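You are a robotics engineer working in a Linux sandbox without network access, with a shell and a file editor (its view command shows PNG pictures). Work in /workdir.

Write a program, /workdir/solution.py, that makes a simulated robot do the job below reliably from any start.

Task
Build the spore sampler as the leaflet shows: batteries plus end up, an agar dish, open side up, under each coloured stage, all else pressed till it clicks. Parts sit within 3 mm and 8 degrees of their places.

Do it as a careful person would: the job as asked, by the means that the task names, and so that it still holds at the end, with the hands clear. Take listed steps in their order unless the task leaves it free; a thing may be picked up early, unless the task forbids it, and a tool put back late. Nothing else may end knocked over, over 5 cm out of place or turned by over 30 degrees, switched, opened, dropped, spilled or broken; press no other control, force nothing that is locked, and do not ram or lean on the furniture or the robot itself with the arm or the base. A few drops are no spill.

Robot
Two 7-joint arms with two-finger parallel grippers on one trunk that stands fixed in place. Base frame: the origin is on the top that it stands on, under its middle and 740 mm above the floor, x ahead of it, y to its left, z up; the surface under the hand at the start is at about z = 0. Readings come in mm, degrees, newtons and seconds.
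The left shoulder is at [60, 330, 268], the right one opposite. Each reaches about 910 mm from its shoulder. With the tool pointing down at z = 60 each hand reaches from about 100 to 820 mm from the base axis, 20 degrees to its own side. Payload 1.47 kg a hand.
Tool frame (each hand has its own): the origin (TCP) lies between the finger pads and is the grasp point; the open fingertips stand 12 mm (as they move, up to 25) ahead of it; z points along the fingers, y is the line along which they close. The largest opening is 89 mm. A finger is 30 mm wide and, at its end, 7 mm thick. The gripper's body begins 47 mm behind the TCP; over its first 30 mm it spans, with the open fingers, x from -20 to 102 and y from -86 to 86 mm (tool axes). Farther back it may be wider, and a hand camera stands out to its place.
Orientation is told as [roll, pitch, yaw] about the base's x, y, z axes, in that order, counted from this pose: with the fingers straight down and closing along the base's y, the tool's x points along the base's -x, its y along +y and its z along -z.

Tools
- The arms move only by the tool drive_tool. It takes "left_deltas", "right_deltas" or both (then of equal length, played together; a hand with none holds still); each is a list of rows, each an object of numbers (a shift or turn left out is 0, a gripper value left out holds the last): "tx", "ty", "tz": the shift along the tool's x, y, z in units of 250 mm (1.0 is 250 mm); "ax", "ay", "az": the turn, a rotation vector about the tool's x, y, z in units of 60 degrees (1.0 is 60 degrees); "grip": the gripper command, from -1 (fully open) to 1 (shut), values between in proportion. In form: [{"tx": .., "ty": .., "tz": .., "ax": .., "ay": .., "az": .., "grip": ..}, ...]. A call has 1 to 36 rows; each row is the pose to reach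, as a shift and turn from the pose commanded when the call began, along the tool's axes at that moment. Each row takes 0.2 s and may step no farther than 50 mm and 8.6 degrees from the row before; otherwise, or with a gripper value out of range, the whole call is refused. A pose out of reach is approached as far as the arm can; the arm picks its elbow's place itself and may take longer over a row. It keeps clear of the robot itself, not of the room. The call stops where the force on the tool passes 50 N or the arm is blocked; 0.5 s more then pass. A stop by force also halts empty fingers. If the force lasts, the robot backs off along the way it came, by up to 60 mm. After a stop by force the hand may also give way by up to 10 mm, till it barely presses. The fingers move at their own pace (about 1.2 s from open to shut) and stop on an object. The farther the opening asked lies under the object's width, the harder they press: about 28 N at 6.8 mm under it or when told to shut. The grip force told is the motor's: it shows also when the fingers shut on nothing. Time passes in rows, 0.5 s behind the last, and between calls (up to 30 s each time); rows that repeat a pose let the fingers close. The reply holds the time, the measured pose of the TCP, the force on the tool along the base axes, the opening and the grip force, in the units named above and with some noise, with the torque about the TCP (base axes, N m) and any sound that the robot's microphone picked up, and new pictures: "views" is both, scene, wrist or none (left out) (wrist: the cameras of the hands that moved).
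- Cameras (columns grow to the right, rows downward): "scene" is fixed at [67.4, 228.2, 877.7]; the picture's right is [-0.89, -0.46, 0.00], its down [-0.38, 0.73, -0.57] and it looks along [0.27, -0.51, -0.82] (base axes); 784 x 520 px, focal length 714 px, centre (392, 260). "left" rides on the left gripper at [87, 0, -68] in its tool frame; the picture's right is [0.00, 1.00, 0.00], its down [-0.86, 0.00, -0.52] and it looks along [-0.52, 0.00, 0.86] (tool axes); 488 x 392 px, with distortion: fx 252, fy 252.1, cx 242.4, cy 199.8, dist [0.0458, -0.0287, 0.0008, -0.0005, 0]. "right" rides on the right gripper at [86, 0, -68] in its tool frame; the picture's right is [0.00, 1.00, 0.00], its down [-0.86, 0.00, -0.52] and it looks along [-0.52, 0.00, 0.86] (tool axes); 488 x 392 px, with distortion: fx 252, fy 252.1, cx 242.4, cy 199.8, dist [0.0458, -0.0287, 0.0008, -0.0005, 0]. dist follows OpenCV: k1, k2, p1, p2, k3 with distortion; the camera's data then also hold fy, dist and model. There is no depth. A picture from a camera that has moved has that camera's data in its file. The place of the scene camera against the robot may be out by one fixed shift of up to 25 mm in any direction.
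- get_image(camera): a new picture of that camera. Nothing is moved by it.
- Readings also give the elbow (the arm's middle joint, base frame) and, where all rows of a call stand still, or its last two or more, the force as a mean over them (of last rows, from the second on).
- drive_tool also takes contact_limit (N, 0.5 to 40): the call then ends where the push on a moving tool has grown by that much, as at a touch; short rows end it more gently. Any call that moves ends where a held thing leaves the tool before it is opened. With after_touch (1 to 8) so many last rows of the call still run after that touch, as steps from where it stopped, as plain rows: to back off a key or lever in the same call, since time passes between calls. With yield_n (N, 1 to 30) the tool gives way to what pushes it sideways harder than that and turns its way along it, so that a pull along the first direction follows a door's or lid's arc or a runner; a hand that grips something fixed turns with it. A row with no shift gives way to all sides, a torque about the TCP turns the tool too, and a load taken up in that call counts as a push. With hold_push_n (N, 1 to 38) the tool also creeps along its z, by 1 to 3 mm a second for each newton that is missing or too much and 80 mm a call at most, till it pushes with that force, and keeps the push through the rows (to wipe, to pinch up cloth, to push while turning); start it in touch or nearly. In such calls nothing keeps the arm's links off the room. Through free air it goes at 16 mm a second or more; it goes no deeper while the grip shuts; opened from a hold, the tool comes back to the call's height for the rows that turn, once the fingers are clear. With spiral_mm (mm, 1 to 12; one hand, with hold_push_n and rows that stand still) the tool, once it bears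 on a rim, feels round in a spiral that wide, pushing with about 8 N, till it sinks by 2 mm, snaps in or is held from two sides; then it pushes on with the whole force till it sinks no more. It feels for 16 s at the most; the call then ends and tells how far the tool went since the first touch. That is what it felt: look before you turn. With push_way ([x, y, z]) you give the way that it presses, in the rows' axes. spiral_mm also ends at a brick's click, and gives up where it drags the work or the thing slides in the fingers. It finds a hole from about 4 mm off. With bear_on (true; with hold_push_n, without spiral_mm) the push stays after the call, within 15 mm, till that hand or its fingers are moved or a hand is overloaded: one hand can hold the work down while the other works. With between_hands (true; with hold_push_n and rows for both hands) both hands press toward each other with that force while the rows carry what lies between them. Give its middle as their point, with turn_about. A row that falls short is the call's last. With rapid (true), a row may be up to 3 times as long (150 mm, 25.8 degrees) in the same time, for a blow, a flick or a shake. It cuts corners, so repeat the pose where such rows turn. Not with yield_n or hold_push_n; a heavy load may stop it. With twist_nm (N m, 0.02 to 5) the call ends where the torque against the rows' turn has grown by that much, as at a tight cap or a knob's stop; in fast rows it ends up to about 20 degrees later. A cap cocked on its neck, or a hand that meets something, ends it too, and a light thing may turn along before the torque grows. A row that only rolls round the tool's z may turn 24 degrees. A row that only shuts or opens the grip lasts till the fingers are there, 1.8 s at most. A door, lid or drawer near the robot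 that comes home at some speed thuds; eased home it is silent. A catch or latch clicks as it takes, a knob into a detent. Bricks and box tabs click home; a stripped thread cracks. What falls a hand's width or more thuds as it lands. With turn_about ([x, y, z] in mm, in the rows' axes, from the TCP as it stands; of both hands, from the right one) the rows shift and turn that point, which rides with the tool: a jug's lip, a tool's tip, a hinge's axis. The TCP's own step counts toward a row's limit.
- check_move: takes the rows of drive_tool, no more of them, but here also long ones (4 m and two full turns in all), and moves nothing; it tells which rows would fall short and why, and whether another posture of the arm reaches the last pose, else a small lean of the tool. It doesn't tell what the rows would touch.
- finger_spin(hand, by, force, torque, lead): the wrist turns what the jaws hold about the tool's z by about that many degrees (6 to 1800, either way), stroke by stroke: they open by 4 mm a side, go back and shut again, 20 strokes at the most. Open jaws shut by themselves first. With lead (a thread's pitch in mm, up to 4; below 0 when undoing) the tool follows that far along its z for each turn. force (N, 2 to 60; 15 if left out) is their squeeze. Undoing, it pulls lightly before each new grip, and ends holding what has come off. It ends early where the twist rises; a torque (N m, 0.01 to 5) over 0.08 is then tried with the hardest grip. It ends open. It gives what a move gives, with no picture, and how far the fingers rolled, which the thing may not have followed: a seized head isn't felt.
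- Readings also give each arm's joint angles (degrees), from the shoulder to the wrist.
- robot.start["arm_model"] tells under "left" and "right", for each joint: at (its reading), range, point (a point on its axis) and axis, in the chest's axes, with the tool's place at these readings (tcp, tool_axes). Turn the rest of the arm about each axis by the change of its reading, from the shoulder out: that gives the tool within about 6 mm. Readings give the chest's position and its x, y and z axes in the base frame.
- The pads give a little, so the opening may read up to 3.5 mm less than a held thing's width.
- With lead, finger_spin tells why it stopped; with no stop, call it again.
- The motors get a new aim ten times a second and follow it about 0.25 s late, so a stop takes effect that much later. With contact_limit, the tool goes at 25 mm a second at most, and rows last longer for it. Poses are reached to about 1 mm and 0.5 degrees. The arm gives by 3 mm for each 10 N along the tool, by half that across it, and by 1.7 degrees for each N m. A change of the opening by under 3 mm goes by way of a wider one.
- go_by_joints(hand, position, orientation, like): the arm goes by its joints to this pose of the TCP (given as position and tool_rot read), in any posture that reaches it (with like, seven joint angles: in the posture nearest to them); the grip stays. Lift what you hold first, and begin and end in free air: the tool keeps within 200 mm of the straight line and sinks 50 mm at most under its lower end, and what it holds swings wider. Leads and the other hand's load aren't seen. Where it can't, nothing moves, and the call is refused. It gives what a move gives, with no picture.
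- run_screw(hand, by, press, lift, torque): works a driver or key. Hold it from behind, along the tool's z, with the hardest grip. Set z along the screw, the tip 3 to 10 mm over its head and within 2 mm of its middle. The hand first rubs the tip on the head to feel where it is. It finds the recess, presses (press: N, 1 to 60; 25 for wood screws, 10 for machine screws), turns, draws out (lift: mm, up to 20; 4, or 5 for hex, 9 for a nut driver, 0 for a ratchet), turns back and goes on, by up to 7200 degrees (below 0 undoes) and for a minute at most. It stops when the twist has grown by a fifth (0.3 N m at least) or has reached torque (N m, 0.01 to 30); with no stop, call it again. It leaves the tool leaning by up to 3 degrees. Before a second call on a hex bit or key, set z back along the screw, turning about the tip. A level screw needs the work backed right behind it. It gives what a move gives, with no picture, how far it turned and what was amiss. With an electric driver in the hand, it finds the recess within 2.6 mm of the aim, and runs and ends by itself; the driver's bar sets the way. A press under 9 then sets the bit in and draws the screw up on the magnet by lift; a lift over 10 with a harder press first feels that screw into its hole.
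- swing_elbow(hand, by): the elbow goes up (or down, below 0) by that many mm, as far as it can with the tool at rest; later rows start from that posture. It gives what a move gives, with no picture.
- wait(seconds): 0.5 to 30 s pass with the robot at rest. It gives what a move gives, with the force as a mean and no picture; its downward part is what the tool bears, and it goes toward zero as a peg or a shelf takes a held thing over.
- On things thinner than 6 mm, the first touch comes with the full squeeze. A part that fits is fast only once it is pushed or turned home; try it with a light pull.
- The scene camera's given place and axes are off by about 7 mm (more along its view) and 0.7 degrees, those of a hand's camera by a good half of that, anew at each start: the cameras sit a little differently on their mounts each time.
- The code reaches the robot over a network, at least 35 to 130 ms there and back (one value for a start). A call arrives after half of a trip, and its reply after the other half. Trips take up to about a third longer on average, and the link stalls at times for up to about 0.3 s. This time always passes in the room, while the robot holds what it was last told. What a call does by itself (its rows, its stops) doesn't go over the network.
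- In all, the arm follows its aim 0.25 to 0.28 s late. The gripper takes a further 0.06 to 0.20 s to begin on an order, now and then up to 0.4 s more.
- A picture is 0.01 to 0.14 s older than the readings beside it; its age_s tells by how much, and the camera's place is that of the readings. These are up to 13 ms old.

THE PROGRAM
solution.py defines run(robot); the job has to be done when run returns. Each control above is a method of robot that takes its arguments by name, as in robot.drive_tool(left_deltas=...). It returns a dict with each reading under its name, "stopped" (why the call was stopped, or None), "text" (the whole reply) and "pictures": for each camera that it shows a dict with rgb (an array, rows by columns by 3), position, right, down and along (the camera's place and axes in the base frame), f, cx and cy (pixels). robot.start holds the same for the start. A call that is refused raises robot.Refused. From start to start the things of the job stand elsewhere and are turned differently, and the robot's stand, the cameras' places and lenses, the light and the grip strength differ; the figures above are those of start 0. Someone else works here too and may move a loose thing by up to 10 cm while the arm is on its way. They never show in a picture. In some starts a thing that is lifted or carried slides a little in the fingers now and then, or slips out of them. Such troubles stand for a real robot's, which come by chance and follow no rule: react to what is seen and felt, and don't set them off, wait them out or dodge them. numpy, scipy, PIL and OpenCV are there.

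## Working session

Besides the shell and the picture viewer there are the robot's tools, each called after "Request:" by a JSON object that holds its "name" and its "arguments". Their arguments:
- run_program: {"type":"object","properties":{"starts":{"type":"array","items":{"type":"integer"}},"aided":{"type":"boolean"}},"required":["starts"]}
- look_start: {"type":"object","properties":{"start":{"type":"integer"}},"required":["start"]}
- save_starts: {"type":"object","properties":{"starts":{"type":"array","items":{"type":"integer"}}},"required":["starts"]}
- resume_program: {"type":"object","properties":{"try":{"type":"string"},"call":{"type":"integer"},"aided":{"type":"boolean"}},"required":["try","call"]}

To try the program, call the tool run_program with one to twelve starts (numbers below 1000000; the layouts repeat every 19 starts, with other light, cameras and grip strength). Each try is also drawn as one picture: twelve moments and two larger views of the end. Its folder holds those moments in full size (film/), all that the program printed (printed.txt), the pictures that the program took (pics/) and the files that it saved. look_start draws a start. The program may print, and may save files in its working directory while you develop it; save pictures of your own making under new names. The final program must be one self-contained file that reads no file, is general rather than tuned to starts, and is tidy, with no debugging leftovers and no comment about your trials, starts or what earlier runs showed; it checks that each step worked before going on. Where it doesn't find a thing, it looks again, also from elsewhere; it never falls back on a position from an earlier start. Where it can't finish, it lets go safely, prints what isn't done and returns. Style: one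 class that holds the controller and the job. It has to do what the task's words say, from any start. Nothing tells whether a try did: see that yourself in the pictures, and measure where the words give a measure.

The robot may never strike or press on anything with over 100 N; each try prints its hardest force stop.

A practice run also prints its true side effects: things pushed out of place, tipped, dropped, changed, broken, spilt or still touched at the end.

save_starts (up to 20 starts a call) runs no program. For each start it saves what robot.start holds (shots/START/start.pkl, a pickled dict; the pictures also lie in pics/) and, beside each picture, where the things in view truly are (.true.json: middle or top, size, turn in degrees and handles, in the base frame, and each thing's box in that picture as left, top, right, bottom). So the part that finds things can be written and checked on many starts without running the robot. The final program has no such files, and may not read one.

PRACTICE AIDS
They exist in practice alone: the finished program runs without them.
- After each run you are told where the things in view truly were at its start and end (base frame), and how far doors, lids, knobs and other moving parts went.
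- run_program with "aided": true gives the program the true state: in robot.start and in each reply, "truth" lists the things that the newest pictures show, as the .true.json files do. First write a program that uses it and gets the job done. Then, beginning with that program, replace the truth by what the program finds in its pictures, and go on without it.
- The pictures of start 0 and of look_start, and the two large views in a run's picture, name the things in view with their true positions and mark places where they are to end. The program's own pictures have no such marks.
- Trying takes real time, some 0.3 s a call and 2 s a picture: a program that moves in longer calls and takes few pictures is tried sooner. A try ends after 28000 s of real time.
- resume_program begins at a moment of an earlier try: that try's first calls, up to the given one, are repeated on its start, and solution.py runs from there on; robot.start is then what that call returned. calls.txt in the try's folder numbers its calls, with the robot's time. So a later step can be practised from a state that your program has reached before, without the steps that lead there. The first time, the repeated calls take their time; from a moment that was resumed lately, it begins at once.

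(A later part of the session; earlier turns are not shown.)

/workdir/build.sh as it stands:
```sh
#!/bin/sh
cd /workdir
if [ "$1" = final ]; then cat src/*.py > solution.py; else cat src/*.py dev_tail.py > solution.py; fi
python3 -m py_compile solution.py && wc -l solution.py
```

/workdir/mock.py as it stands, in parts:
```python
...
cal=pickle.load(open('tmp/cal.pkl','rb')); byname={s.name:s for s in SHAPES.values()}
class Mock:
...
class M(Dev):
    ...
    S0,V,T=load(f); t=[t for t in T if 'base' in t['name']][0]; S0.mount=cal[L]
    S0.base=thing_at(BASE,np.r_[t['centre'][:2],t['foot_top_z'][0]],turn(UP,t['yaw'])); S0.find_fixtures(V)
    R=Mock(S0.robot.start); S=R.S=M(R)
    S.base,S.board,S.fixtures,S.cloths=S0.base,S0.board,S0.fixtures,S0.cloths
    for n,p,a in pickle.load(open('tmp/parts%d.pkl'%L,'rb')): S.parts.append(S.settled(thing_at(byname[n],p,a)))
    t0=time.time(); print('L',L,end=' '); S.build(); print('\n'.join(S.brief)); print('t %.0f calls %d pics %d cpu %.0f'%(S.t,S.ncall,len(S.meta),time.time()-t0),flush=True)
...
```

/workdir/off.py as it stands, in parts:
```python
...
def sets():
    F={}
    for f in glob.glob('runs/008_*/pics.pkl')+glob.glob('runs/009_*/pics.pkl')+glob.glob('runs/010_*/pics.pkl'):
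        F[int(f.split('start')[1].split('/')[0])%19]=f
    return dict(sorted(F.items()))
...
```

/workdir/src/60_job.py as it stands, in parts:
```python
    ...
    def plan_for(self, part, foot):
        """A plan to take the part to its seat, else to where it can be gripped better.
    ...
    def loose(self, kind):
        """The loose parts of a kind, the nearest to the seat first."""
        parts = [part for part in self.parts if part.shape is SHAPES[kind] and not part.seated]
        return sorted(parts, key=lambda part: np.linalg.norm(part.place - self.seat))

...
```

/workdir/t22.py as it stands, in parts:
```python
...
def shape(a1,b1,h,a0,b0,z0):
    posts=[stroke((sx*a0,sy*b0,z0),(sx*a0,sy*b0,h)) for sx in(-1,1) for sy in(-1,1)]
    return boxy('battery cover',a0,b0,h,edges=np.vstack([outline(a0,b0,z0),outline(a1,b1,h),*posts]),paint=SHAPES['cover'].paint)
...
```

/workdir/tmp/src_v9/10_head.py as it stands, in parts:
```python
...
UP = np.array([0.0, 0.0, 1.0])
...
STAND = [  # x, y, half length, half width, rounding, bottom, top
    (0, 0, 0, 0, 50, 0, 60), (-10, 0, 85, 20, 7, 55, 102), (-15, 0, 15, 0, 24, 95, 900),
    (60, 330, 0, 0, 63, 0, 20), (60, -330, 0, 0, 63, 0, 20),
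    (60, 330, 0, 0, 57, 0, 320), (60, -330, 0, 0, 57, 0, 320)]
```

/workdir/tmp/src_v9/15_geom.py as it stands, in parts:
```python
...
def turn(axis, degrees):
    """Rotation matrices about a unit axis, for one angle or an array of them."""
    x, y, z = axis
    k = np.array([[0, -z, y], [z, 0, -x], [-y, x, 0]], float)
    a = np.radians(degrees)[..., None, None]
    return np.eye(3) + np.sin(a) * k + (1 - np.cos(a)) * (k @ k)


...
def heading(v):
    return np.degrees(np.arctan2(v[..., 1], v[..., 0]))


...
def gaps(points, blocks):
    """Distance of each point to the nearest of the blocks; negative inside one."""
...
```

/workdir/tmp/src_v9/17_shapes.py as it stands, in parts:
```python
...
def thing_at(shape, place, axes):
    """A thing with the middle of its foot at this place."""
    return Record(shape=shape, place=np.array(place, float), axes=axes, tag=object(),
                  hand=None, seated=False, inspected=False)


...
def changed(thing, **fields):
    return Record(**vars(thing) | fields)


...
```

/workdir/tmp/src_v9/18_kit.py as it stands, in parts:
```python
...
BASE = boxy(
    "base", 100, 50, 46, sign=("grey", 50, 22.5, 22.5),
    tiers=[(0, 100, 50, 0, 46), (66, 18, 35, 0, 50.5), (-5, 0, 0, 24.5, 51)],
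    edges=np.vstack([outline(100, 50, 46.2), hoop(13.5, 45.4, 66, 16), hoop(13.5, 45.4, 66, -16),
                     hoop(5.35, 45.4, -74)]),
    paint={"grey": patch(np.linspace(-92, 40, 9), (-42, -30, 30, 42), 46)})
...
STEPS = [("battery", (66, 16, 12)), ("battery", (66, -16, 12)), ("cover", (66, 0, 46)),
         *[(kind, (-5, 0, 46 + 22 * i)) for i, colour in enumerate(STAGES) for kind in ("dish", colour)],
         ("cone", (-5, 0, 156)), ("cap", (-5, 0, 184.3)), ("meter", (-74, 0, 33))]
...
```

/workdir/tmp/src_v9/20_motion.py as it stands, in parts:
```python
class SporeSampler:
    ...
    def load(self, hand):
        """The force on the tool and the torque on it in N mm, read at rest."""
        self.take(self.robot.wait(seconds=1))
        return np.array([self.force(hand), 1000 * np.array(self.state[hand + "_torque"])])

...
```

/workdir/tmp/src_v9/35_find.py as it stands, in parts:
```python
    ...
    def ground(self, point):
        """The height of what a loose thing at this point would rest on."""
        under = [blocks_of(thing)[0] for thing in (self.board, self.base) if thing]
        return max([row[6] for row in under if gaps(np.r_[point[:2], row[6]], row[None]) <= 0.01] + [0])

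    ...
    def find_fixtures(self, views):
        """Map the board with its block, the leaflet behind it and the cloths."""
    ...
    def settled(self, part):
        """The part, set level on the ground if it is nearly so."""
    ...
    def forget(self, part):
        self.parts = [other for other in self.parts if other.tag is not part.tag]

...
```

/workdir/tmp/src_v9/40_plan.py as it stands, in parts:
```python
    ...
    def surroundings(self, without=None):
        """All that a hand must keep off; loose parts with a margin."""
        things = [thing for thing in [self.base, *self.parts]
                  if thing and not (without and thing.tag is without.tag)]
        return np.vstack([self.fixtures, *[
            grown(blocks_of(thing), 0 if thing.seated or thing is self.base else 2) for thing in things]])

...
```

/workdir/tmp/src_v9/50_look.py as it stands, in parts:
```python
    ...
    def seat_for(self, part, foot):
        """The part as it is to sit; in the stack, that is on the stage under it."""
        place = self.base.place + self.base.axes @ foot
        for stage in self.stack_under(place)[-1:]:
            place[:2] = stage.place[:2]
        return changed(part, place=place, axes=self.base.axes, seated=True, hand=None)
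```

```bash
cd /workdir && cat src/30_vision.py src/35_find.py
```

```text
    # ------------------------------------------------------------------ pictures
    def view_of(self, hand, picture):
        """A picture freed of distortion, with the state of the hand that took it."""
        lens = np.array([[picture["f"], 0, picture["cx"]],
                         [0, picture.get("fy", picture["f"]), picture["cy"]], [0, 0, 1]], float)
        rgb = np.asarray(picture["rgb"], np.uint8)
        maps = cv2.initUndistortRectifyMap(lens, np.array(picture.get("dist", [0] * 5), float),
                                           None, lens, rgb.shape[1::-1], cv2.CV_32FC1)
        u, _, v = np.linalg.svd(np.array([picture[k] for k in ("right", "down", "along")], float).T)
        held = self.held[hand] and self.in_room(hand)
        return Record(rgb=cv2.remap(rgb, *maps, cv2.INTER_CUBIC, borderMode=cv2.BORDER_REPLICATE),
                      lens=lens, place=np.array(picture["position"], float), axes=u @ v, hand=hand,
                      tool=self.pose(hand), opening=self.opening(hand), held=held, layers={})

    def snap(self, hand):
        return self.view_of(hand, self.listen(self.robot.get_image(camera=hand))["pictures"][hand])

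    def camera(self, view):
        mount = self.mount[view.hand]
        return view.place + view.axes @ mount[:3], view.axes @ spin(mount[3:])

    def project(self, view, points):
        """Pixels and depths of points."""
        eye, axes = self.camera(view)
        p = (points - eye) @ (view.lens @ axes.T).T
        return p[..., :2] / np.maximum(p[..., 2:], 1), p[..., 2]

    def layer(self, view, name):
        """A map of the picture: where it is free of the hand, its edges, or one colour."""
        if name not in view.layers:
            make = dict(free=self.free_map, edges=self.edge_map, contours=self.contours).get(name)
            view.layers[name] = make(view) if make else self.colour_map(view, name)
        return view.layers[name]

    def free_map(self, view):
        free = np.zeros(view.rgb.shape[:2], np.uint8)
        free[7:-7, 7:-7] = 1
        position, axes = view.tool
        lumps = [position + box @ axes.T for box in finger_boxes(view.opening)]
        if view.held:
            lumps.append(view.held.place + view.held.shape.hull @ view.held.axes.T)
        for lump in lumps:
            hull = cv2.convexHull(self.project(view, lump)[0].clip(-3000, 3000).astype(np.int32))
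            cv2.fillConvexPoly(free, hull, 0)
            cv2.polylines(free, [hull], True, 0, 8 if self.mount[view.hand].any() else 36)
        return free

    @staticmethod
    def edge_map(view):
        """Each pixel's edge direction at twice its angle, longer for a clearer edge."""
        image = cv2.GaussianBlur(np.sqrt(view.rgb.astype(np.float32) + 10) * 20, None, 0.7)
        gx, gy = (cv2.Sobel(image, -1, i, 1 - i, scale=0.125) for i in (1, 0))
        xx, yy, xy = (cv2.transform(p, np.ones((1, 3))) for p in (gx * gx, gy * gy, gx * gy))
        return cv2.GaussianBlur(np.dstack([xx - yy, 2 * xy]) / (xx + yy + 30)[..., None], None, 0.7)

    def contours(self, view):
        """The pixels on sharp edges, and for each a pixel farther along its edge."""
        image = cv2.GaussianBlur((np.sqrt(view.rgb + 10.0) * 15.5).astype(np.uint8), None, 0.7)
        rows, columns = np.nonzero(cv2.Canny(image, 12, 24, L2gradient=True) & self.layer(view, "free"))
        across = np.arctan2(*self.layer(view, "edges")[rows, columns, ::-1].T) / 2
        pixels = np.c_[columns, rows, np.ones(len(rows))]
        return np.stack([pixels, pixels + np.c_[-np.sin(across), np.cos(across), 0 * across]])

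    def colour_map(self, view, name):
        if name == "busy":
            return (np.linalg.norm(self.layer(view, "edges"), axis=2) > 0.4).astype(np.uint8)
        if name.startswith("near "):
            return cv2.dilate(self.layer(view, name[5:]), np.ones((11, 11)))
        if "hsv" not in view.layers:
            view.layers["hsv"] = cv2.split(cv2.cvtColor(view.rgb, cv2.COLOR_RGB2HSV_FULL))
        hue, saturation, value = view.layers["hsv"]
        middle_hue, tolerance, *limits = COLOURS[name]
        near = np.abs((np.arange(256) * 360 / 256 - middle_hue + 180) % 360 - 180) <= tolerance
        least_s, most_s, least_v, most_v = (int(255 * limit) for limit in limits)
        return (near[hue] & (saturation >= least_s) & (saturation <= most_s)
                & (value >= least_v) & (value <= most_v)).astype(np.uint8)

    @staticmethod
    def pick(image, pixels):
        """The map's values at these pixels; those of its border for pixels beyond it."""
        at = (pixels + 0.5).astype(int)
        return image[at[..., 1].clip(0, image.shape[0] - 1), at[..., 0].clip(0, image.shape[1] - 1)]

    # ------------------------------------------------------------------ edge fitting
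    def in_sight(self, view, thing, points, grazing, screens=None):
        """Which points of a thing, given in its own axes, neither it nor a screen hides."""
        rays = unit((self.camera(view)[0] - thing.place) @ thing.axes - points)
        steps = np.array([1.5, 3, 5, 8, 12, 17, 23, 30, 40, 55])
        depth = thing.shape.distance(points[:, None] + rays[:, None] * steps[:, None])
        seen = (depth > np.minimum(grazing * steps, 1) - 0.4).all(1)
        if thing.shape.mouth:
            exits = points[:, :2] - rays[:, :2] * points[:, 2:] / np.minimum(rays[:, 2:], -1e-6)
            seen |= (np.abs(exits) < thing.shape.mouth).all(1) & (thing.shape.distance(points) < -1)
        if screens is not None and len(screens):
            probes = points[seen, None] + rays[seen, None] * np.arange(4, 170, 11)[:, None]
            seen[seen] = gaps(thing.place + probes @ thing.axes.T, screens).min(1) > 0
        return seen

    def edges_seen(self, view, thing, screens=None):
        """The edges that a thing shows in a view: points, pixels and normals in the picture."""
        eye = (self.camera(view)[0] - thing.place) @ thing.axes
        rims = [thing.shape.edges[:0]]
        for (r0, z0), (r1, z1) in thing.shape.walls:
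            cosine = (r0 + (r1 - r0) / (z1 - z0) * (eye[2] - z0)) / (np.hypot(*eye[:2]) + 1e-9)
            for side in (-1, 1) if abs(cosine) < 0.95 else ():
                a = np.arctan2(eye[1], eye[0]) + side * np.arccos(cosine)
                out = np.array([np.cos(a), np.sin(a), 0])
                rims.append(stroke(r0 * out + z0 * UP, r1 * out + z1 * UP))
        edges = np.vstack([thing.shape.edges, *rims])
        grazing = np.where(np.arange(len(edges)) < len(thing.shape.edges), 0.06, 0)[:, None]
        edges = edges[self.in_sight(view, thing, edges[:, :3], grazing, screens)]
        points = thing.place + edges[:, :3] @ thing.axes.T
        pixels, depth = self.project(view, points)
        ahead = self.project(view, points + edges[:, 3:] @ thing.axes.T)[0] - pixels
        good = (np.linalg.norm(ahead, axis=1) * depth > 0.35 * view.lens[0, 0]) & (depth > 20)
        return points[good], pixels[good], unit(ahead[good, ::-1] * (1, -1))

    @staticmethod
    def edge_offsets(view, pixels, normals, reach):
        """How far along its normal the clearest near edge lies from each pixel, and its weight."""
        steps = np.arange(-reach - 1.5, reach + 1.6, 0.5)
        across = pixels[:, None] + steps[:, None] * normals[:, None]
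        strip = sum(cv2.remap(view.rgb, (across + side * normals[:, None, ::-1] * (1, -1))
                              .astype(np.float32), None, cv2.INTER_CUBIC).astype(np.float32)
                    for side in (-1, 0, 1)) / 3
        slope = np.sqrt(((strip[:, 2:] - strip[:, :-2]) ** 2).mean(2))
        before, here, after = slope[:, :-2], slope[:, 1:-1], slope[:, 2:]
        merit = (here >= before) * (here > after) * np.sqrt(here)
        merit *= np.exp(-(steps[2:-2] / reach) ** 2)
        at = np.arange(len(pixels)), merit.argmax(1)
        bend = np.minimum(before[at] - 2 * here[at] + after[at], -1e-6)
        offsets = steps[2:-2][at[1]] + np.clip(0.25 * (before[at] - after[at]) / bend, -0.3, 0.3)
        return offsets, (merit[at] > 0) * np.clip(here[at] / 8 - 0.3, 0, 1)

    def fit(self, thing, views, slack, reaches=(4, 3, 2, 1.5), frame=np.eye(3), calibrate=False):
        """A copy of the thing, moved till its edges lie on those of the pictures.

        slack tells how far it may be off along and about the frame's axes. With
        calibrate, the mount of the camera that took the views is fitted as well.
        """
        thing = Record(**vars(thing))
        screens = self.screens(thing)
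        stiffness = 1 / np.r_[slack, [6, 6, 6, 1, 1, 1] if calibrate else []].clip(1e-3) ** 2
        moved = np.r_[np.zeros(6), self.mount[views[0].hand] if calibrate else []]
        for reach in reaches:
            rows, offsets, weights = [np.zeros((0, len(moved)))], [[]], [[]]
            pivot = middle(thing)
            for view in views:
                points, pixels, normals = self.edges_seen(view, thing, screens)
                usable = self.usable(view, thing, pixels)
                if not usable.any():
                    continue
                points, pixels, normals = points[usable], pixels[usable], normals[usable]
                eye, axes = self.camera(view)
                pull = np.c_[normals, -(normals * pixels).sum(1)] @ view.lens @ axes.T
                pull /= ((points - eye) @ axes[:, 2])[:, None]
                columns = [pull @ frame, np.radians(np.cross(points - pivot, pull)) @ frame]
                if calibrate:
                    columns += [-pull @ axes, -np.radians(np.cross(points - eye, pull)) @ axes]
                offset, weight = self.edge_offsets(view, pixels, normals, reach)
                rows, offsets, weights = rows + [np.hstack(columns)], offsets + [offset], weights + [weight]
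            rows, offsets, weights = np.vstack(rows), np.hstack(offsets), np.hstack(weights)
            step, misses = np.zeros(len(moved)), 0.3 * offsets
            for _ in range(4):
                weighted = rows.T * weights / (1 + (3.5 * misses / reach) ** 2)
                step = np.linalg.solve(weighted @ rows + np.diag(stiffness),
                                       weighted @ offsets - stiffness * moved)
                misses = offsets - rows @ step
            moved += step
            twist = spin(frame @ step[3:6])
            thing.place = pivot + frame @ step[:3] + twist @ (thing.place - pivot)
            thing.axes = twist @ thing.axes
            if calibrate:
                self.mount[views[0].hand] = moved[6:].copy()
        thing.match = (weights * (np.abs(misses) < 0.7)).sum() / max(len(misses), 20)
        return thing

    def usable(self, view, thing, pixels):
        """Which of a thing's pixels lie in the picture, and not behind the hand."""
        if thing.hand == view.hand:
            return ((pixels > 7) & (pixels < np.array(view.rgb.shape[1::-1]) - 8)).all(-1)
        return self.pick(self.layer(view, "free"), pixels) > 0

    # ------------------------------------------------------------------ finding things
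    def screens(self, thing):
        """The blocks of the other things near one, which may hide it."""
        near = [blocks_of(other) for other in [self.base, *self.parts]
                if other and other.tag is not thing.tag and not thing.hand
                and np.linalg.norm((other.place - thing.place)[:2]) < 150]
        return grown(np.vstack(near), -1) if near else None

    def overhead(self, views, colour, level):
        """Maps of one level: the share of the views that show the colour there, and their count."""
        total = 0
        for view in views:
            eye, axes = self.camera(view)
            cells = np.c_[CELL * np.eye(3)[:, :2], np.r_[MAP_CORNER, level] - eye]
            free = self.layer(view, "free")
            both = cv2.warpPerspective(
                np.dstack([self.layer(view, colour) & free, free]), view.lens @ axes.T @ cells,
                MAP_SIZE, flags=cv2.WARP_INVERSE_MAP | cv2.INTER_NEAREST)
            near = cv2.circle(np.zeros(both.shape[:2], np.uint8), cell_of(eye), int(RANGE / CELL), 1, -1)
            total = total + both * near[..., None]
        shown, count = cv2.split(total.astype(np.float32))
        return shown / (count + 0.3), count

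    def votes(self, views, level, distance):
        """A map of one level: how much edge lies at this distance round each spot, facing it."""
        total = np.zeros(MAP_SIZE[::-1], np.float32)
        for view in views:
            eye, axes = self.camera(view)
            rays = self.layer(view, "contours") @ np.linalg.inv(view.lens).T @ axes.T
            here, ahead = rays[..., :2] * (level - eye[2]) / np.minimum(rays[..., 2:], -1e-3)
            near = np.hypot(*here.T) < RANGE
            here, along = here[near] + eye[:2], (ahead - here)[near]
            for side in (-distance, distance):
                at = np.array(cell_of(here + unit(along[:, ::-1]) * (side, -side)))
                inside = ((at >= 0) & (at < np.c_[list(MAP_SIZE)])).all(0)
                np.add.at(total, tuple(at[::-1, inside]), np.hypot(*along[inside].T).clip(0, 2.5))
        return cv2.GaussianBlur(total, None, 0.9)

    def spots(self, views, colour, level, radii):
        """The likeliest places of an outline of these half sizes, with this colour within."""
        share, seen = self.overhead(views, colour, level)
        votes = {radius: self.votes(views, level, radius) for radius in radii}
        merit = np.sqrt(votes[radii[0]] * votes[radii[1]]) / (seen + 1.5)
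        merit -= cv2.GaussianBlur(merit, None, 4)
        merit *= 0.1 + cv2.GaussianBlur(share, None, 0.5 * min(radii) / CELL)
        peaks = (merit == cv2.dilate(merit, np.ones((9, 9)))) & (merit > 0)
        return MAP_SPOTS[peaks][np.argsort(-merit[peaks])[:200]]

    @staticmethod
    def clear_of(spots, level, blocks):
        return spots[gaps(np.c_[spots, np.full(len(spots), level)], blocks) > 3]

    def best_views(self, views, point, count):
        """The nearest views that show the point."""
        seen = [(self.project(view, point), view) for view in views]
        seen = [(depth * (1 + (np.linalg.norm(pixel - view.lens[:2, 2]) / 260) ** 4), i)
                for i, ((pixel, depth), view) in enumerate(seen)
                if depth > 50 and self.pick(self.layer(view, "free"), pixel)]
        return [views[i] for _, i in sorted(seen)[:count]]

    def likeness(self, thing, views, shifts=np.zeros((1, 3))):
        """How well the pictures show the thing's edges and colours, for each shift of it."""
        sums = np.zeros((4, len(shifts)))
        screens = self.screens(thing)
        for view in views:
            points, _, normals = self.edges_seen(view, thing, screens)
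            doubled = np.c_[normals[:, 0] ** 2 - normals[:, 1] ** 2, 2 * normals.prod(1)]
            at = self.project(view, points + shifts[:, None])[0]
            usable = self.usable(view, thing, at)
            agreement = (self.pick(self.layer(view, "edges"), at) * doubled).sum(-1)
            sums[:2] += (agreement * usable).sum(1), usable.sum(1)
            for colour, points in thing.shape.paint.items():
                points = points[self.in_sight(view, thing, points, 0.15, screens)]
                at = self.project(view, thing.place + points @ thing.axes.T + shifts[:, None])[0]
                usable = self.usable(view, thing, at)
                sums[2:] += (self.pick(self.layer(view, colour), at) * usable).sum(1), usable.sum(1)
        likeness = sums[0] / (sums[1] + 10) * (sums[2] + 2) / (sums[3] + 4)
        return likeness, likeness * np.sqrt(sums[1])

    @staticmethod
    def stances(shape):
        """The ways that a thing may be turned where it rests: upright, upside down, lying, leaning."""
        def ways(lean, step, axis=(0, 1, 0), end=360):
            return list(turn(UP, np.arange(0, end, step)) @ turn(axis, lean))

        if shape is BASE:
            return [ways(0, 4)]
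        if not shape.radius:
            return [ways(0, 9, end=180) + ways(14, 12) + ways(10, 12, (1, 0, 0)), ways(180, 9, end=180),
                    ways(90, 9, end=180) + ways(90, 9, (1, 0, 0), 180)]
        return [ways(0, 360) + ways(18, 60), ways(180, 360) + ways(160, 60),
                ways(shape.lies_at, 15),
                ways(38, 30) + ways(62, 24) + ways(228 - shape.lies_at, 30)]

    def search(self, shape, spot, views, floor, thorough=False):
        """The best account of the pictures by a thing of this shape near the spot."""
        views = self.best_views(views, np.r_[spot[:2], floor + shape.height / 2], 1 if shape is BASE else 4)
        shifts = patch(*[np.arange(-12, 13, 3)] * 2, 0)
        slack = [9, 9, 15, 0, 0, 5] if shape is BASE else [4, 4, 3, 8, 8, 8]
        best = None
        for rank, stances in enumerate(self.stances(shape) if views else ()):
            if rank > 1 and (not thorough or best.likeness > SURE + 0.1 and best.match > 0.6):
                break
            guesses = []
            for axes in stances:
                place = spot[:2] - axes[:2, 2] * shape.height / 2
                guess = thing_at(shape, np.r_[place, floor - (shape.hull @ axes[2]).min()], axes)
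                evidence = self.likeness(guess, views[:3], shifts)[1]
                guess.place += shifts[evidence.argmax()]
                guesses.append((evidence.max(), guess))
            for _, guess in sorted(guesses, key=lambda pair: -pair[0])[:3]:
                found = self.judged(self.fit(guess, views, slack, (5, 3, 2, 1.5)), views)
                best = found if not best or found.merit > best.merit else best
        return self.open_side(best, views, slack) if best and shape.mouth else best

    def open_side(self, box, views, slack):
        """The box as it was found or turned over: the seam round its closed side helps to tell."""
        seamed = changed(box, shape=changed(box.shape, edges=np.vstack([box.shape.edges, COVER_SEAM])))
        twins = [self.judged(self.fit(displaced(seamed, 0, twist), views, slack, (3, 2, 1.5)), views)
                 for twist in turn(box.axes[:, 1], np.array([0, 180]))]
        return changed(max(twins, key=lambda twin: twin.merit), shape=box.shape)

    def judged(self, thing, views):
        """A fitted thing, with its likeness and its merit against other accounts of the same pictures."""
        thing.likeness, thing.evidence = (score[0] for score in self.likeness(thing, views))
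        weight = sum(self.shown(thing, view) for view in views)
        thing.merit = max(thing.likeness, 0) * max(thing.match - 0.3, 0.02) * weight
        return thing

    def ground(self, point):
        """The height of what a loose thing at this point would rest on."""
        under = [blocks_of(thing)[0] for thing in (self.board, self.base) if thing]
        return max([row[6] for row in under if gaps(np.r_[point[:2], row[6]], row[None]) <= 0.01] + [0])

    def taken(self, shape):
        """Where a missing part of this shape can't be."""
        known = [part for part in self.parts if not part.seated or part.shape is shape]
        return np.vstack([self.fixtures, *map(blocks_of, known)])

    def find_base(self, views):
        """The base, sought by its steel ring."""
        colour, level, *radii = BASE.sign
        for spot in self.clear_of(self.spots(views, colour, level + 7, radii), 5, self.fixtures)[:12]:
            base = self.search(BASE, spot, views, 0)
            if base and base.likeness > 0.5:
                return base
        return None

    def find_fixtures(self, views):
        """Map the board with its block, the leaflet behind it and the cloths."""
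        wood = self.overhead(views, "wood", 9)[0]
        inner, outer = (cv2.blur(wood, (int(340 / CELL) + k, int(634 / CELL) + k)) for k in (0, 10))
        at = np.unravel_index((inner - 0.9 * outer).argmax(), wood.shape)
        self.board = self.fit(thing_at(BOARD, np.r_[MAP_SPOTS[at], 0], np.eye(3)), views,
                              [20, 20, 0, 0, 0, 3], (12, 8, 4, 2))
        place, axes = self.board.place, self.board.axes
        leaflet = thing_at(LEAFLET, place + axes @ (173.5, 0, 8), axes @ turn((0, 1, 0), 30.6))
        shifts = patch(np.arange(-6, 19, 3), np.arange(-150, 151, 3), 0)
        leaflet.place += shifts[self.likeness(leaflet, views, shifts)[1].argmax()]
        leaflet = self.fit(leaflet, views, [5, 5, 0, 0, 0, 3], (8, 5, 3, 2))
        yaw = np.degrees(np.arctan2(-leaflet.axes[0, 1], leaflet.axes[1, 1]))
        x, y, _ = leaflet.place + turn(UP, yaw) @ (-3, 0, 0)
        self.fixtures = np.vstack([
            *[block(*row) for row in STAND], block(x + 90, y, 90, 210, 2, 0, 268, yaw, 0.59),
            block(*(place + axes @ (-98, -10, 0))[:2], 19, 19, 0, 0, 26)])
        cloth = cv2.blur(self.overhead(views, "dyed", 25)[0], (5, 5)) > 0.45
        depth = cv2.distanceTransform(cloth.astype(np.uint8), cv2.DIST_L2, 3) * CELL
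        cores = (depth > 42) & (gaps(np.dstack([MAP_SPOTS, depth * 0 + 25]), self.fixtures) > 0)
        cores[np.arange(len(cores)) % 5 > 0] = cores[:, np.arange(cores.shape[1]) % 5 > 0] = False
        self.cloths = np.vstack([self.fixtures[:0], *[
            block(*spot, 0, 0, r - 4, 0, 55) for spot, r in zip(MAP_SPOTS[cores], depth[cores])]])

    def missing(self):
        """How many parts of each kind are at no known place."""
        known = self.parts + [part for part in self.held.values() if part]
        return COUNTS - Counter(kind for kind in SHAPES for part in known if part.shape is SHAPES[kind])

    def leads(self, kind, views, effort):
        """Spots where a missing part of this kind may be, each with the height that it would rest at."""
        shape, count = SHAPES[kind], self.missing()[kind] + effort
        colour, level, *radii = shape.sign
        lying = next(iter(shape.paint)), shape.radius or radii[0], (shape.radius or radii[1], shape.height / 2)
        taken, deck = self.taken(shape), self.base.place[2] + BASE.height
        leads = []
        for colour, level, radii in [(colour, level, radii), lying][:effort]:
            spots = self.spots(views, colour, level + 4.5, radii)
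            spots = self.clear_of(spots, 10, np.vstack([taken, blocks_of(self.base)]))
            leads += [(spot, self.ground(spot)) for spot in spots[:count]]
            if self.seat is not None:
                spots = self.clear_of(self.spots(views, colour, deck + level, radii), deck + 5, taken)
                leads += [(spot, deck) for spot in spots[:count] if self.ground(spot) > deck - 1]
        return leads + ([] if self.seat is None else [(self.seat, self.seat[2])])

    def find_parts(self, views):
        """Add the missing parts, as far as the pictures show them."""
        for effort in (1, 3) if views else ():
            for kind, wanted in self.missing().items():
                shape, found = SHAPES[kind], []
                for spot, floor in self.leads(kind, views, effort):
                    if sum(part.likeness > SURE + 0.1 * (effort > 1) for part in found) < wanted:
                        part = self.search(shape, spot, views, floor, effort > 1)
                        if part and lowest(part) > floor - 4 - BOARD.height * (floor == BOARD.height):
                            found.append(part)
                for part in sorted(found, key=lambda part: -part.likeness):
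                    sure = part.likeness > SURE and part.match > SURE and tilt(part) < 25
                    likely = effort > 1 and min(part.likeness, part.match) > 0.3
                    refuted = part.likeness < 0.55 and among(part, self.phantoms)
                    free = gaps(middle(part), self.taken(shape)) > 3
                    if kind in self.missing() and (sure or likely) and free and not refuted:
                        self.parts.append(self.settled(part))

    def settled(self, part):
        """The part, set level on the ground if it is nearly so."""
        ground, rims = self.ground(part.place), part.place + part.shape.hull @ part.axes.T
        astride = len({self.ground(point) for point in rims[::max(1, len(rims) // 30)]}) > 1
        if tilt(part) < (4 if astride else 12) and abs(part.place[2] - ground) < 5:
            return changed(part, place=np.r_[middle(part)[:2], ground], axes=turn(UP, heading(part.axes[:, 0])))
        if part.shape.radius:
            return changed(part, axes=turn(UP, heading(part.axes[:, 2])) @ turn((0, 1, 0), tilt(part)))
        return part

    def forget(self, part):
        self.parts = [other for other in self.parts if other.tag is not part.tag]

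    def remember(self, part):
        self.forget(part)
        self.parts.append(part)
```

```bash
cd /workdir && diff -rq src tmp/src_v9; cat src/17_shapes.py; awk 'length>120 {print FILENAME": "FNR": "length}' src/*.py
```

```text
def hoop(r, z, x=0.0, y=0.0):
    """Points along a level circle, each followed by its tangent."""
    a = np.linspace(0, 2 * np.pi, int(np.clip(2 * r, 12, 36)), endpoint=False)
    return np.c_[x + r * np.cos(a), y + r * np.sin(a), z + 0 * a, -np.sin(a), np.cos(a), 0 * a]


def stroke(a, b):
    """Points along a straight edge, each followed by its tangent."""
    along = np.subtract(b, a)
    length = np.sqrt(along @ along)
    count = min(max(int(length / 4), 2), 24)
    points = a + np.outer(np.arange(count) + 0.5, along / count)
    return np.hstack([points, np.tile(along / length, (count, 1))])


def outline(a, b, z, x=0.0):
    corners = [(x + a, b, z), (x - a, b, z), (x - a, -b, z), (x + a, -b, z)]
    return np.vstack([stroke(corners[i - 1], corners[i]) for i in range(4)])


def patch(xs, ys, zs):
    return np.stack(np.meshgrid(xs, ys, zs), -1).reshape(-1, 3).astype(float)


def turned(name, section, **more):
    """A round part from its section: radius, height and the colour that begins there."""
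    corners = np.array([row[:2] for row in section], float)
    inside = np.zeros((400, 160), np.uint8)
    cv2.fillPoly(inside, [np.rint(4 * corners + (0, 32)).astype(np.int32)], 1)
    field = (cv2.distanceTransform(1 - inside, cv2.DIST_L2, 3)
             - cv2.distanceTransform(inside, cv2.DIST_L2, 3)) / 4

    def distance(p):
        rows = (4 * p[..., 2] + 32.5).astype(int).clip(0, 399)
        return field[rows, np.minimum(4 * np.hypot(p[..., 0], p[..., 1]) + 0.5, 159).astype(int)]

    paint, walls = {}, []
    for a, b, row in zip(corners, corners[1:], section):
        if b[1] - a[1] > 3:
            walls.append((a, b))
        for r, z in stroke(a, b)[::2, :2] if len(row) > 2 else ():
            paint[row[2]] = np.vstack([paint.get(row[2], np.zeros((0, 3))), hoop(r, z)[::3, :3]])
    radius, height = corners.max(0)
    edges = np.vstack([hoop(r, z) for r, z in corners if r > 0])
    return Record(**dict(name=name, edges=edges, hull=edges[:, :3], walls=walls, paint=paint,
                         distance=distance, mouth=None, height=height, top=height, radius=radius,
                         tiers=[], lies_at=90, clarity=0.26) | more)


def boxy(name, a, b, height, bevel=(0, 0), wall=0, **more):
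    """A box of half sizes a and b. With a wall's thickness, it is open at the bottom."""
    solid = block(0, 0, a, b, 0, 0, height)
    edges = [outline(a, b, 0.5), outline(a - bevel[0], b - bevel[1], height)]
    edges += [stroke((x, y, 0), (x, y, height)) for x in (-a, a) for y in (-b, b)]
    mouth = (a - wall, b - wall) if wall else None
    if mouth:
        edges += [outline(*mouth, 0), outline(*mouth, height - wall - 0.7)]
    return Record(**dict(name=name, edges=np.vstack(edges), hull=patch((-a, a), (-b, b), (0, height)),
                         walls=[], paint={}, distance=lambda points: gaps(points, solid), mouth=mouth,
                         height=height, top=height, radius=0, tiers=[], lies_at=90, clarity=0.3) | more)


def thing_at(shape, place, axes):
    """A thing with the middle of its foot at this place."""
    return Record(shape=shape, place=np.array(place, float), axes=axes, tag=object(),
                  hand=None, seated=False, inspected=False)


def middle(thing):
    return thing.place + thing.axes[:, 2] * thing.shape.height / 2


def tilt(thing):
    return angle(thing.axes[:, 2], UP)


def lowest(thing):
    return thing.place[2] + (thing.shape.hull @ thing.axes[2]).min()


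def among(thing, others):
    """Whether one of the others is of the same kind and at about the same place."""
    return any(other.shape is thing.shape and np.linalg.norm(middle(other) - middle(thing)) < 12
               for other in others)


def blocks_of(thing):
    """Upright blocks that enclose a thing."""
    shape, axes = thing.shape, thing.axes
    if shape.tiers and tilt(thing) < 5:
        z = thing.place[2]
        return np.vstack([block(*(thing.place + x * axes[:, 0])[:2], a, b, r, z, z + top, heading(axes[:, 0]))
                          for x, a, b, r, top in shape.tiers])
    yaw = heading(axes[:, 2 if shape.radius else np.abs(axes[2]).argmin()])
    points = (thing.place + shape.hull @ axes.T) @ turn(UP, yaw)
    low, high = points.min(0), points.max(0)
    half = (high - low)[:2] / 2
    r = min(shape.radius * abs(axes[2, 2]), *half)
    return block(*(turn(UP, yaw) @ (low + high))[:2] / 2, *(half - r), r, low[2], high[2], yaw)


def finger_boxes(opening):
    """The corners of the fingers' ends, shanks and links, in the tool's axes."""
    tip, y = fingertip(opening), opening / 2
    steps = [(0, 7, 0), (0, 9, 12), (0, 16, 42), (-10, 46, 72)]
    levels = [patch((-15.5, 15.5), (y + inner, y + outer), tip - back) for inner, outer, back in steps]
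    boxes = [np.vstack(pair) for pair in zip(levels, levels[1:])]
    return boxes + [box * (1, -1, 1) for box in boxes]


@lru_cache
def hand_balls(opening):
    """Balls that enclose the hand at this opening: x, y, z in the tool's axes, and radius."""
    tip, y = fingertip(opening), opening / 2
    knuckle = (0, np.interp(opening, (0, 26, 56, 89), (42, 54, 66, 76)),
               np.interp(opening, (0, 26, 56, 89), (-42, -43, -52, -66)))
    rods = [((-14, y + 1, tip - 1), (14, y + 1, tip - 1), 1, 5),
            ((-14, y + 6, tip - 1), (14, y + 6, tip - 1), 1, 5),
            ((-11, y + 4, tip - 10), (11, y + 4, tip - 10), 4, 3),
            ((-8, y + 7, tip - 22), (8, y + 7, tip - 22), 7.5, 2),
            ((-8, y + 8, tip - 36), (8, y + 8, tip - 36), 8.5, 2),
            ((0, y + 17, tip - 48), knuckle, 12, 3), (knuckle, (0, 42, -95), 12, 3),
            ((0, 12, -67), (0, 36, -67), 22, 2), ((0, 16, -108), (0, 16, -108), 36, 1),
            ((15, 6, -52), (15, 30, -52), 8, 3), ((-15, 6, -52), (-15, 30, -52), 8, 3)]
    rods += [(np.multiply(a, (1, -1, 1)), np.multiply(b, (1, -1, 1)), r, n) for a, b, r, n in rods]
    rods += [((-39, 0, -92), (-39, 0, -110), 21, 2), ((91, 0, -80), (50, 0, -112), 23, 3),
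             ((0, 0, -150), (0, 0, -270), 43, 4)]
    return np.vstack([np.c_[np.linspace(a, b, n), np.full(n, r)] for a, b, r, n in rods])


def changed(thing, **fields):
    return Record(**vars(thing) | fields)


def displaced(thing, shift, twist=np.eye(3)):
    """The thing, turned about its middle and shifted."""
    centre = middle(thing)
    return changed(thing, place=centre + shift + twist @ (thing.place - centre), axes=twist @ thing.axes)


def in_axes(thing, origin, axes):
    return changed(thing, place=(thing.place - origin) @ axes, axes=axes.T @ thing.axes)


def from_axes(thing, origin, axes):
    return changed(thing, place=origin + axes @ thing.place, axes=axes @ thing.axes)
```

```bash
cd /workdir && cat > t92.py <<'E'
"""how often a moved part has no plan"""
import sys
args=sys.argv[1:]; sys.argv=sys.argv[:1]+['none']
exec(open('mock.py').read())
tot=[0,0]; bad=[]
for L,f in sets().items():
    if args and str(L) not in args: continue
    S0,V,T=load(f); t=[t for t in T if 'base' in t['name']][0]; S0.mount=cal[L]
    S0.base=thing_at(BASE,np.r_[t['centre'][:2],t['foot_top_z'][0]],turn(UP,t['yaw'])); S0.find_fixtures(V)
    rng=np.random.default_rng(L)
    R=Mock(S0.robot.start); S=R.S=M(R); S.base,S.board,S.fixtures,S.cloths=S0.base,S0.board,S0.fixtures,S0.cloths; S.active='right'
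    for n,p,a in pickle.load(open('tmp/parts%d.pkl'%L,'rb')): S.parts.append(S.settled(thing_at(byname[n],p,a)))
    for kind,foot in STEPS:
        S.seat=S.base.place+S.base.axes@foot
        if not S.loose(kind): continue
        part=S.loose(kind)[0]; S.forget(part)
        for k in range(4):
            for _ in range(50):
                p=part.place+turn(UP,rng.uniform(0,360))@(rng.uniform(50,100),0,0); p[2]=S.ground(p)
                q=changed(part,place=p,axes=turn(UP,heading(part.axes[:,0])),inspected=True)
                hull=q.place+q.shape.hull@q.axes.T
                if p[2]<20 and gaps(hull,S.surroundings()[len(STAND):]).min()>8 and gaps(hull,S.surroundings()).min()>-6: break
            else: continue
            S.parts.append(q); tot[0]+=1
            if not S.plan_for(q,foot):
                tot[1]+=1; print(L,kind,p,'col %.0f'%min(np.linalg.norm((p-a.shoulder)[:2]) for a in S.arms.values()),'gap %.0f'%gaps(hull,S.surroundings(q)[len(STAND):]).min(),flush=True)
            S.forget(q)
        S.parts.append(S.seat_for(part,foot))
print(tot)
E
(OMP_NUM_THREADS=1 nohup python3 t92.py > tmp/t92.txt 2>&1 &); ./build.sh
```

```text
1824 solution.py
```

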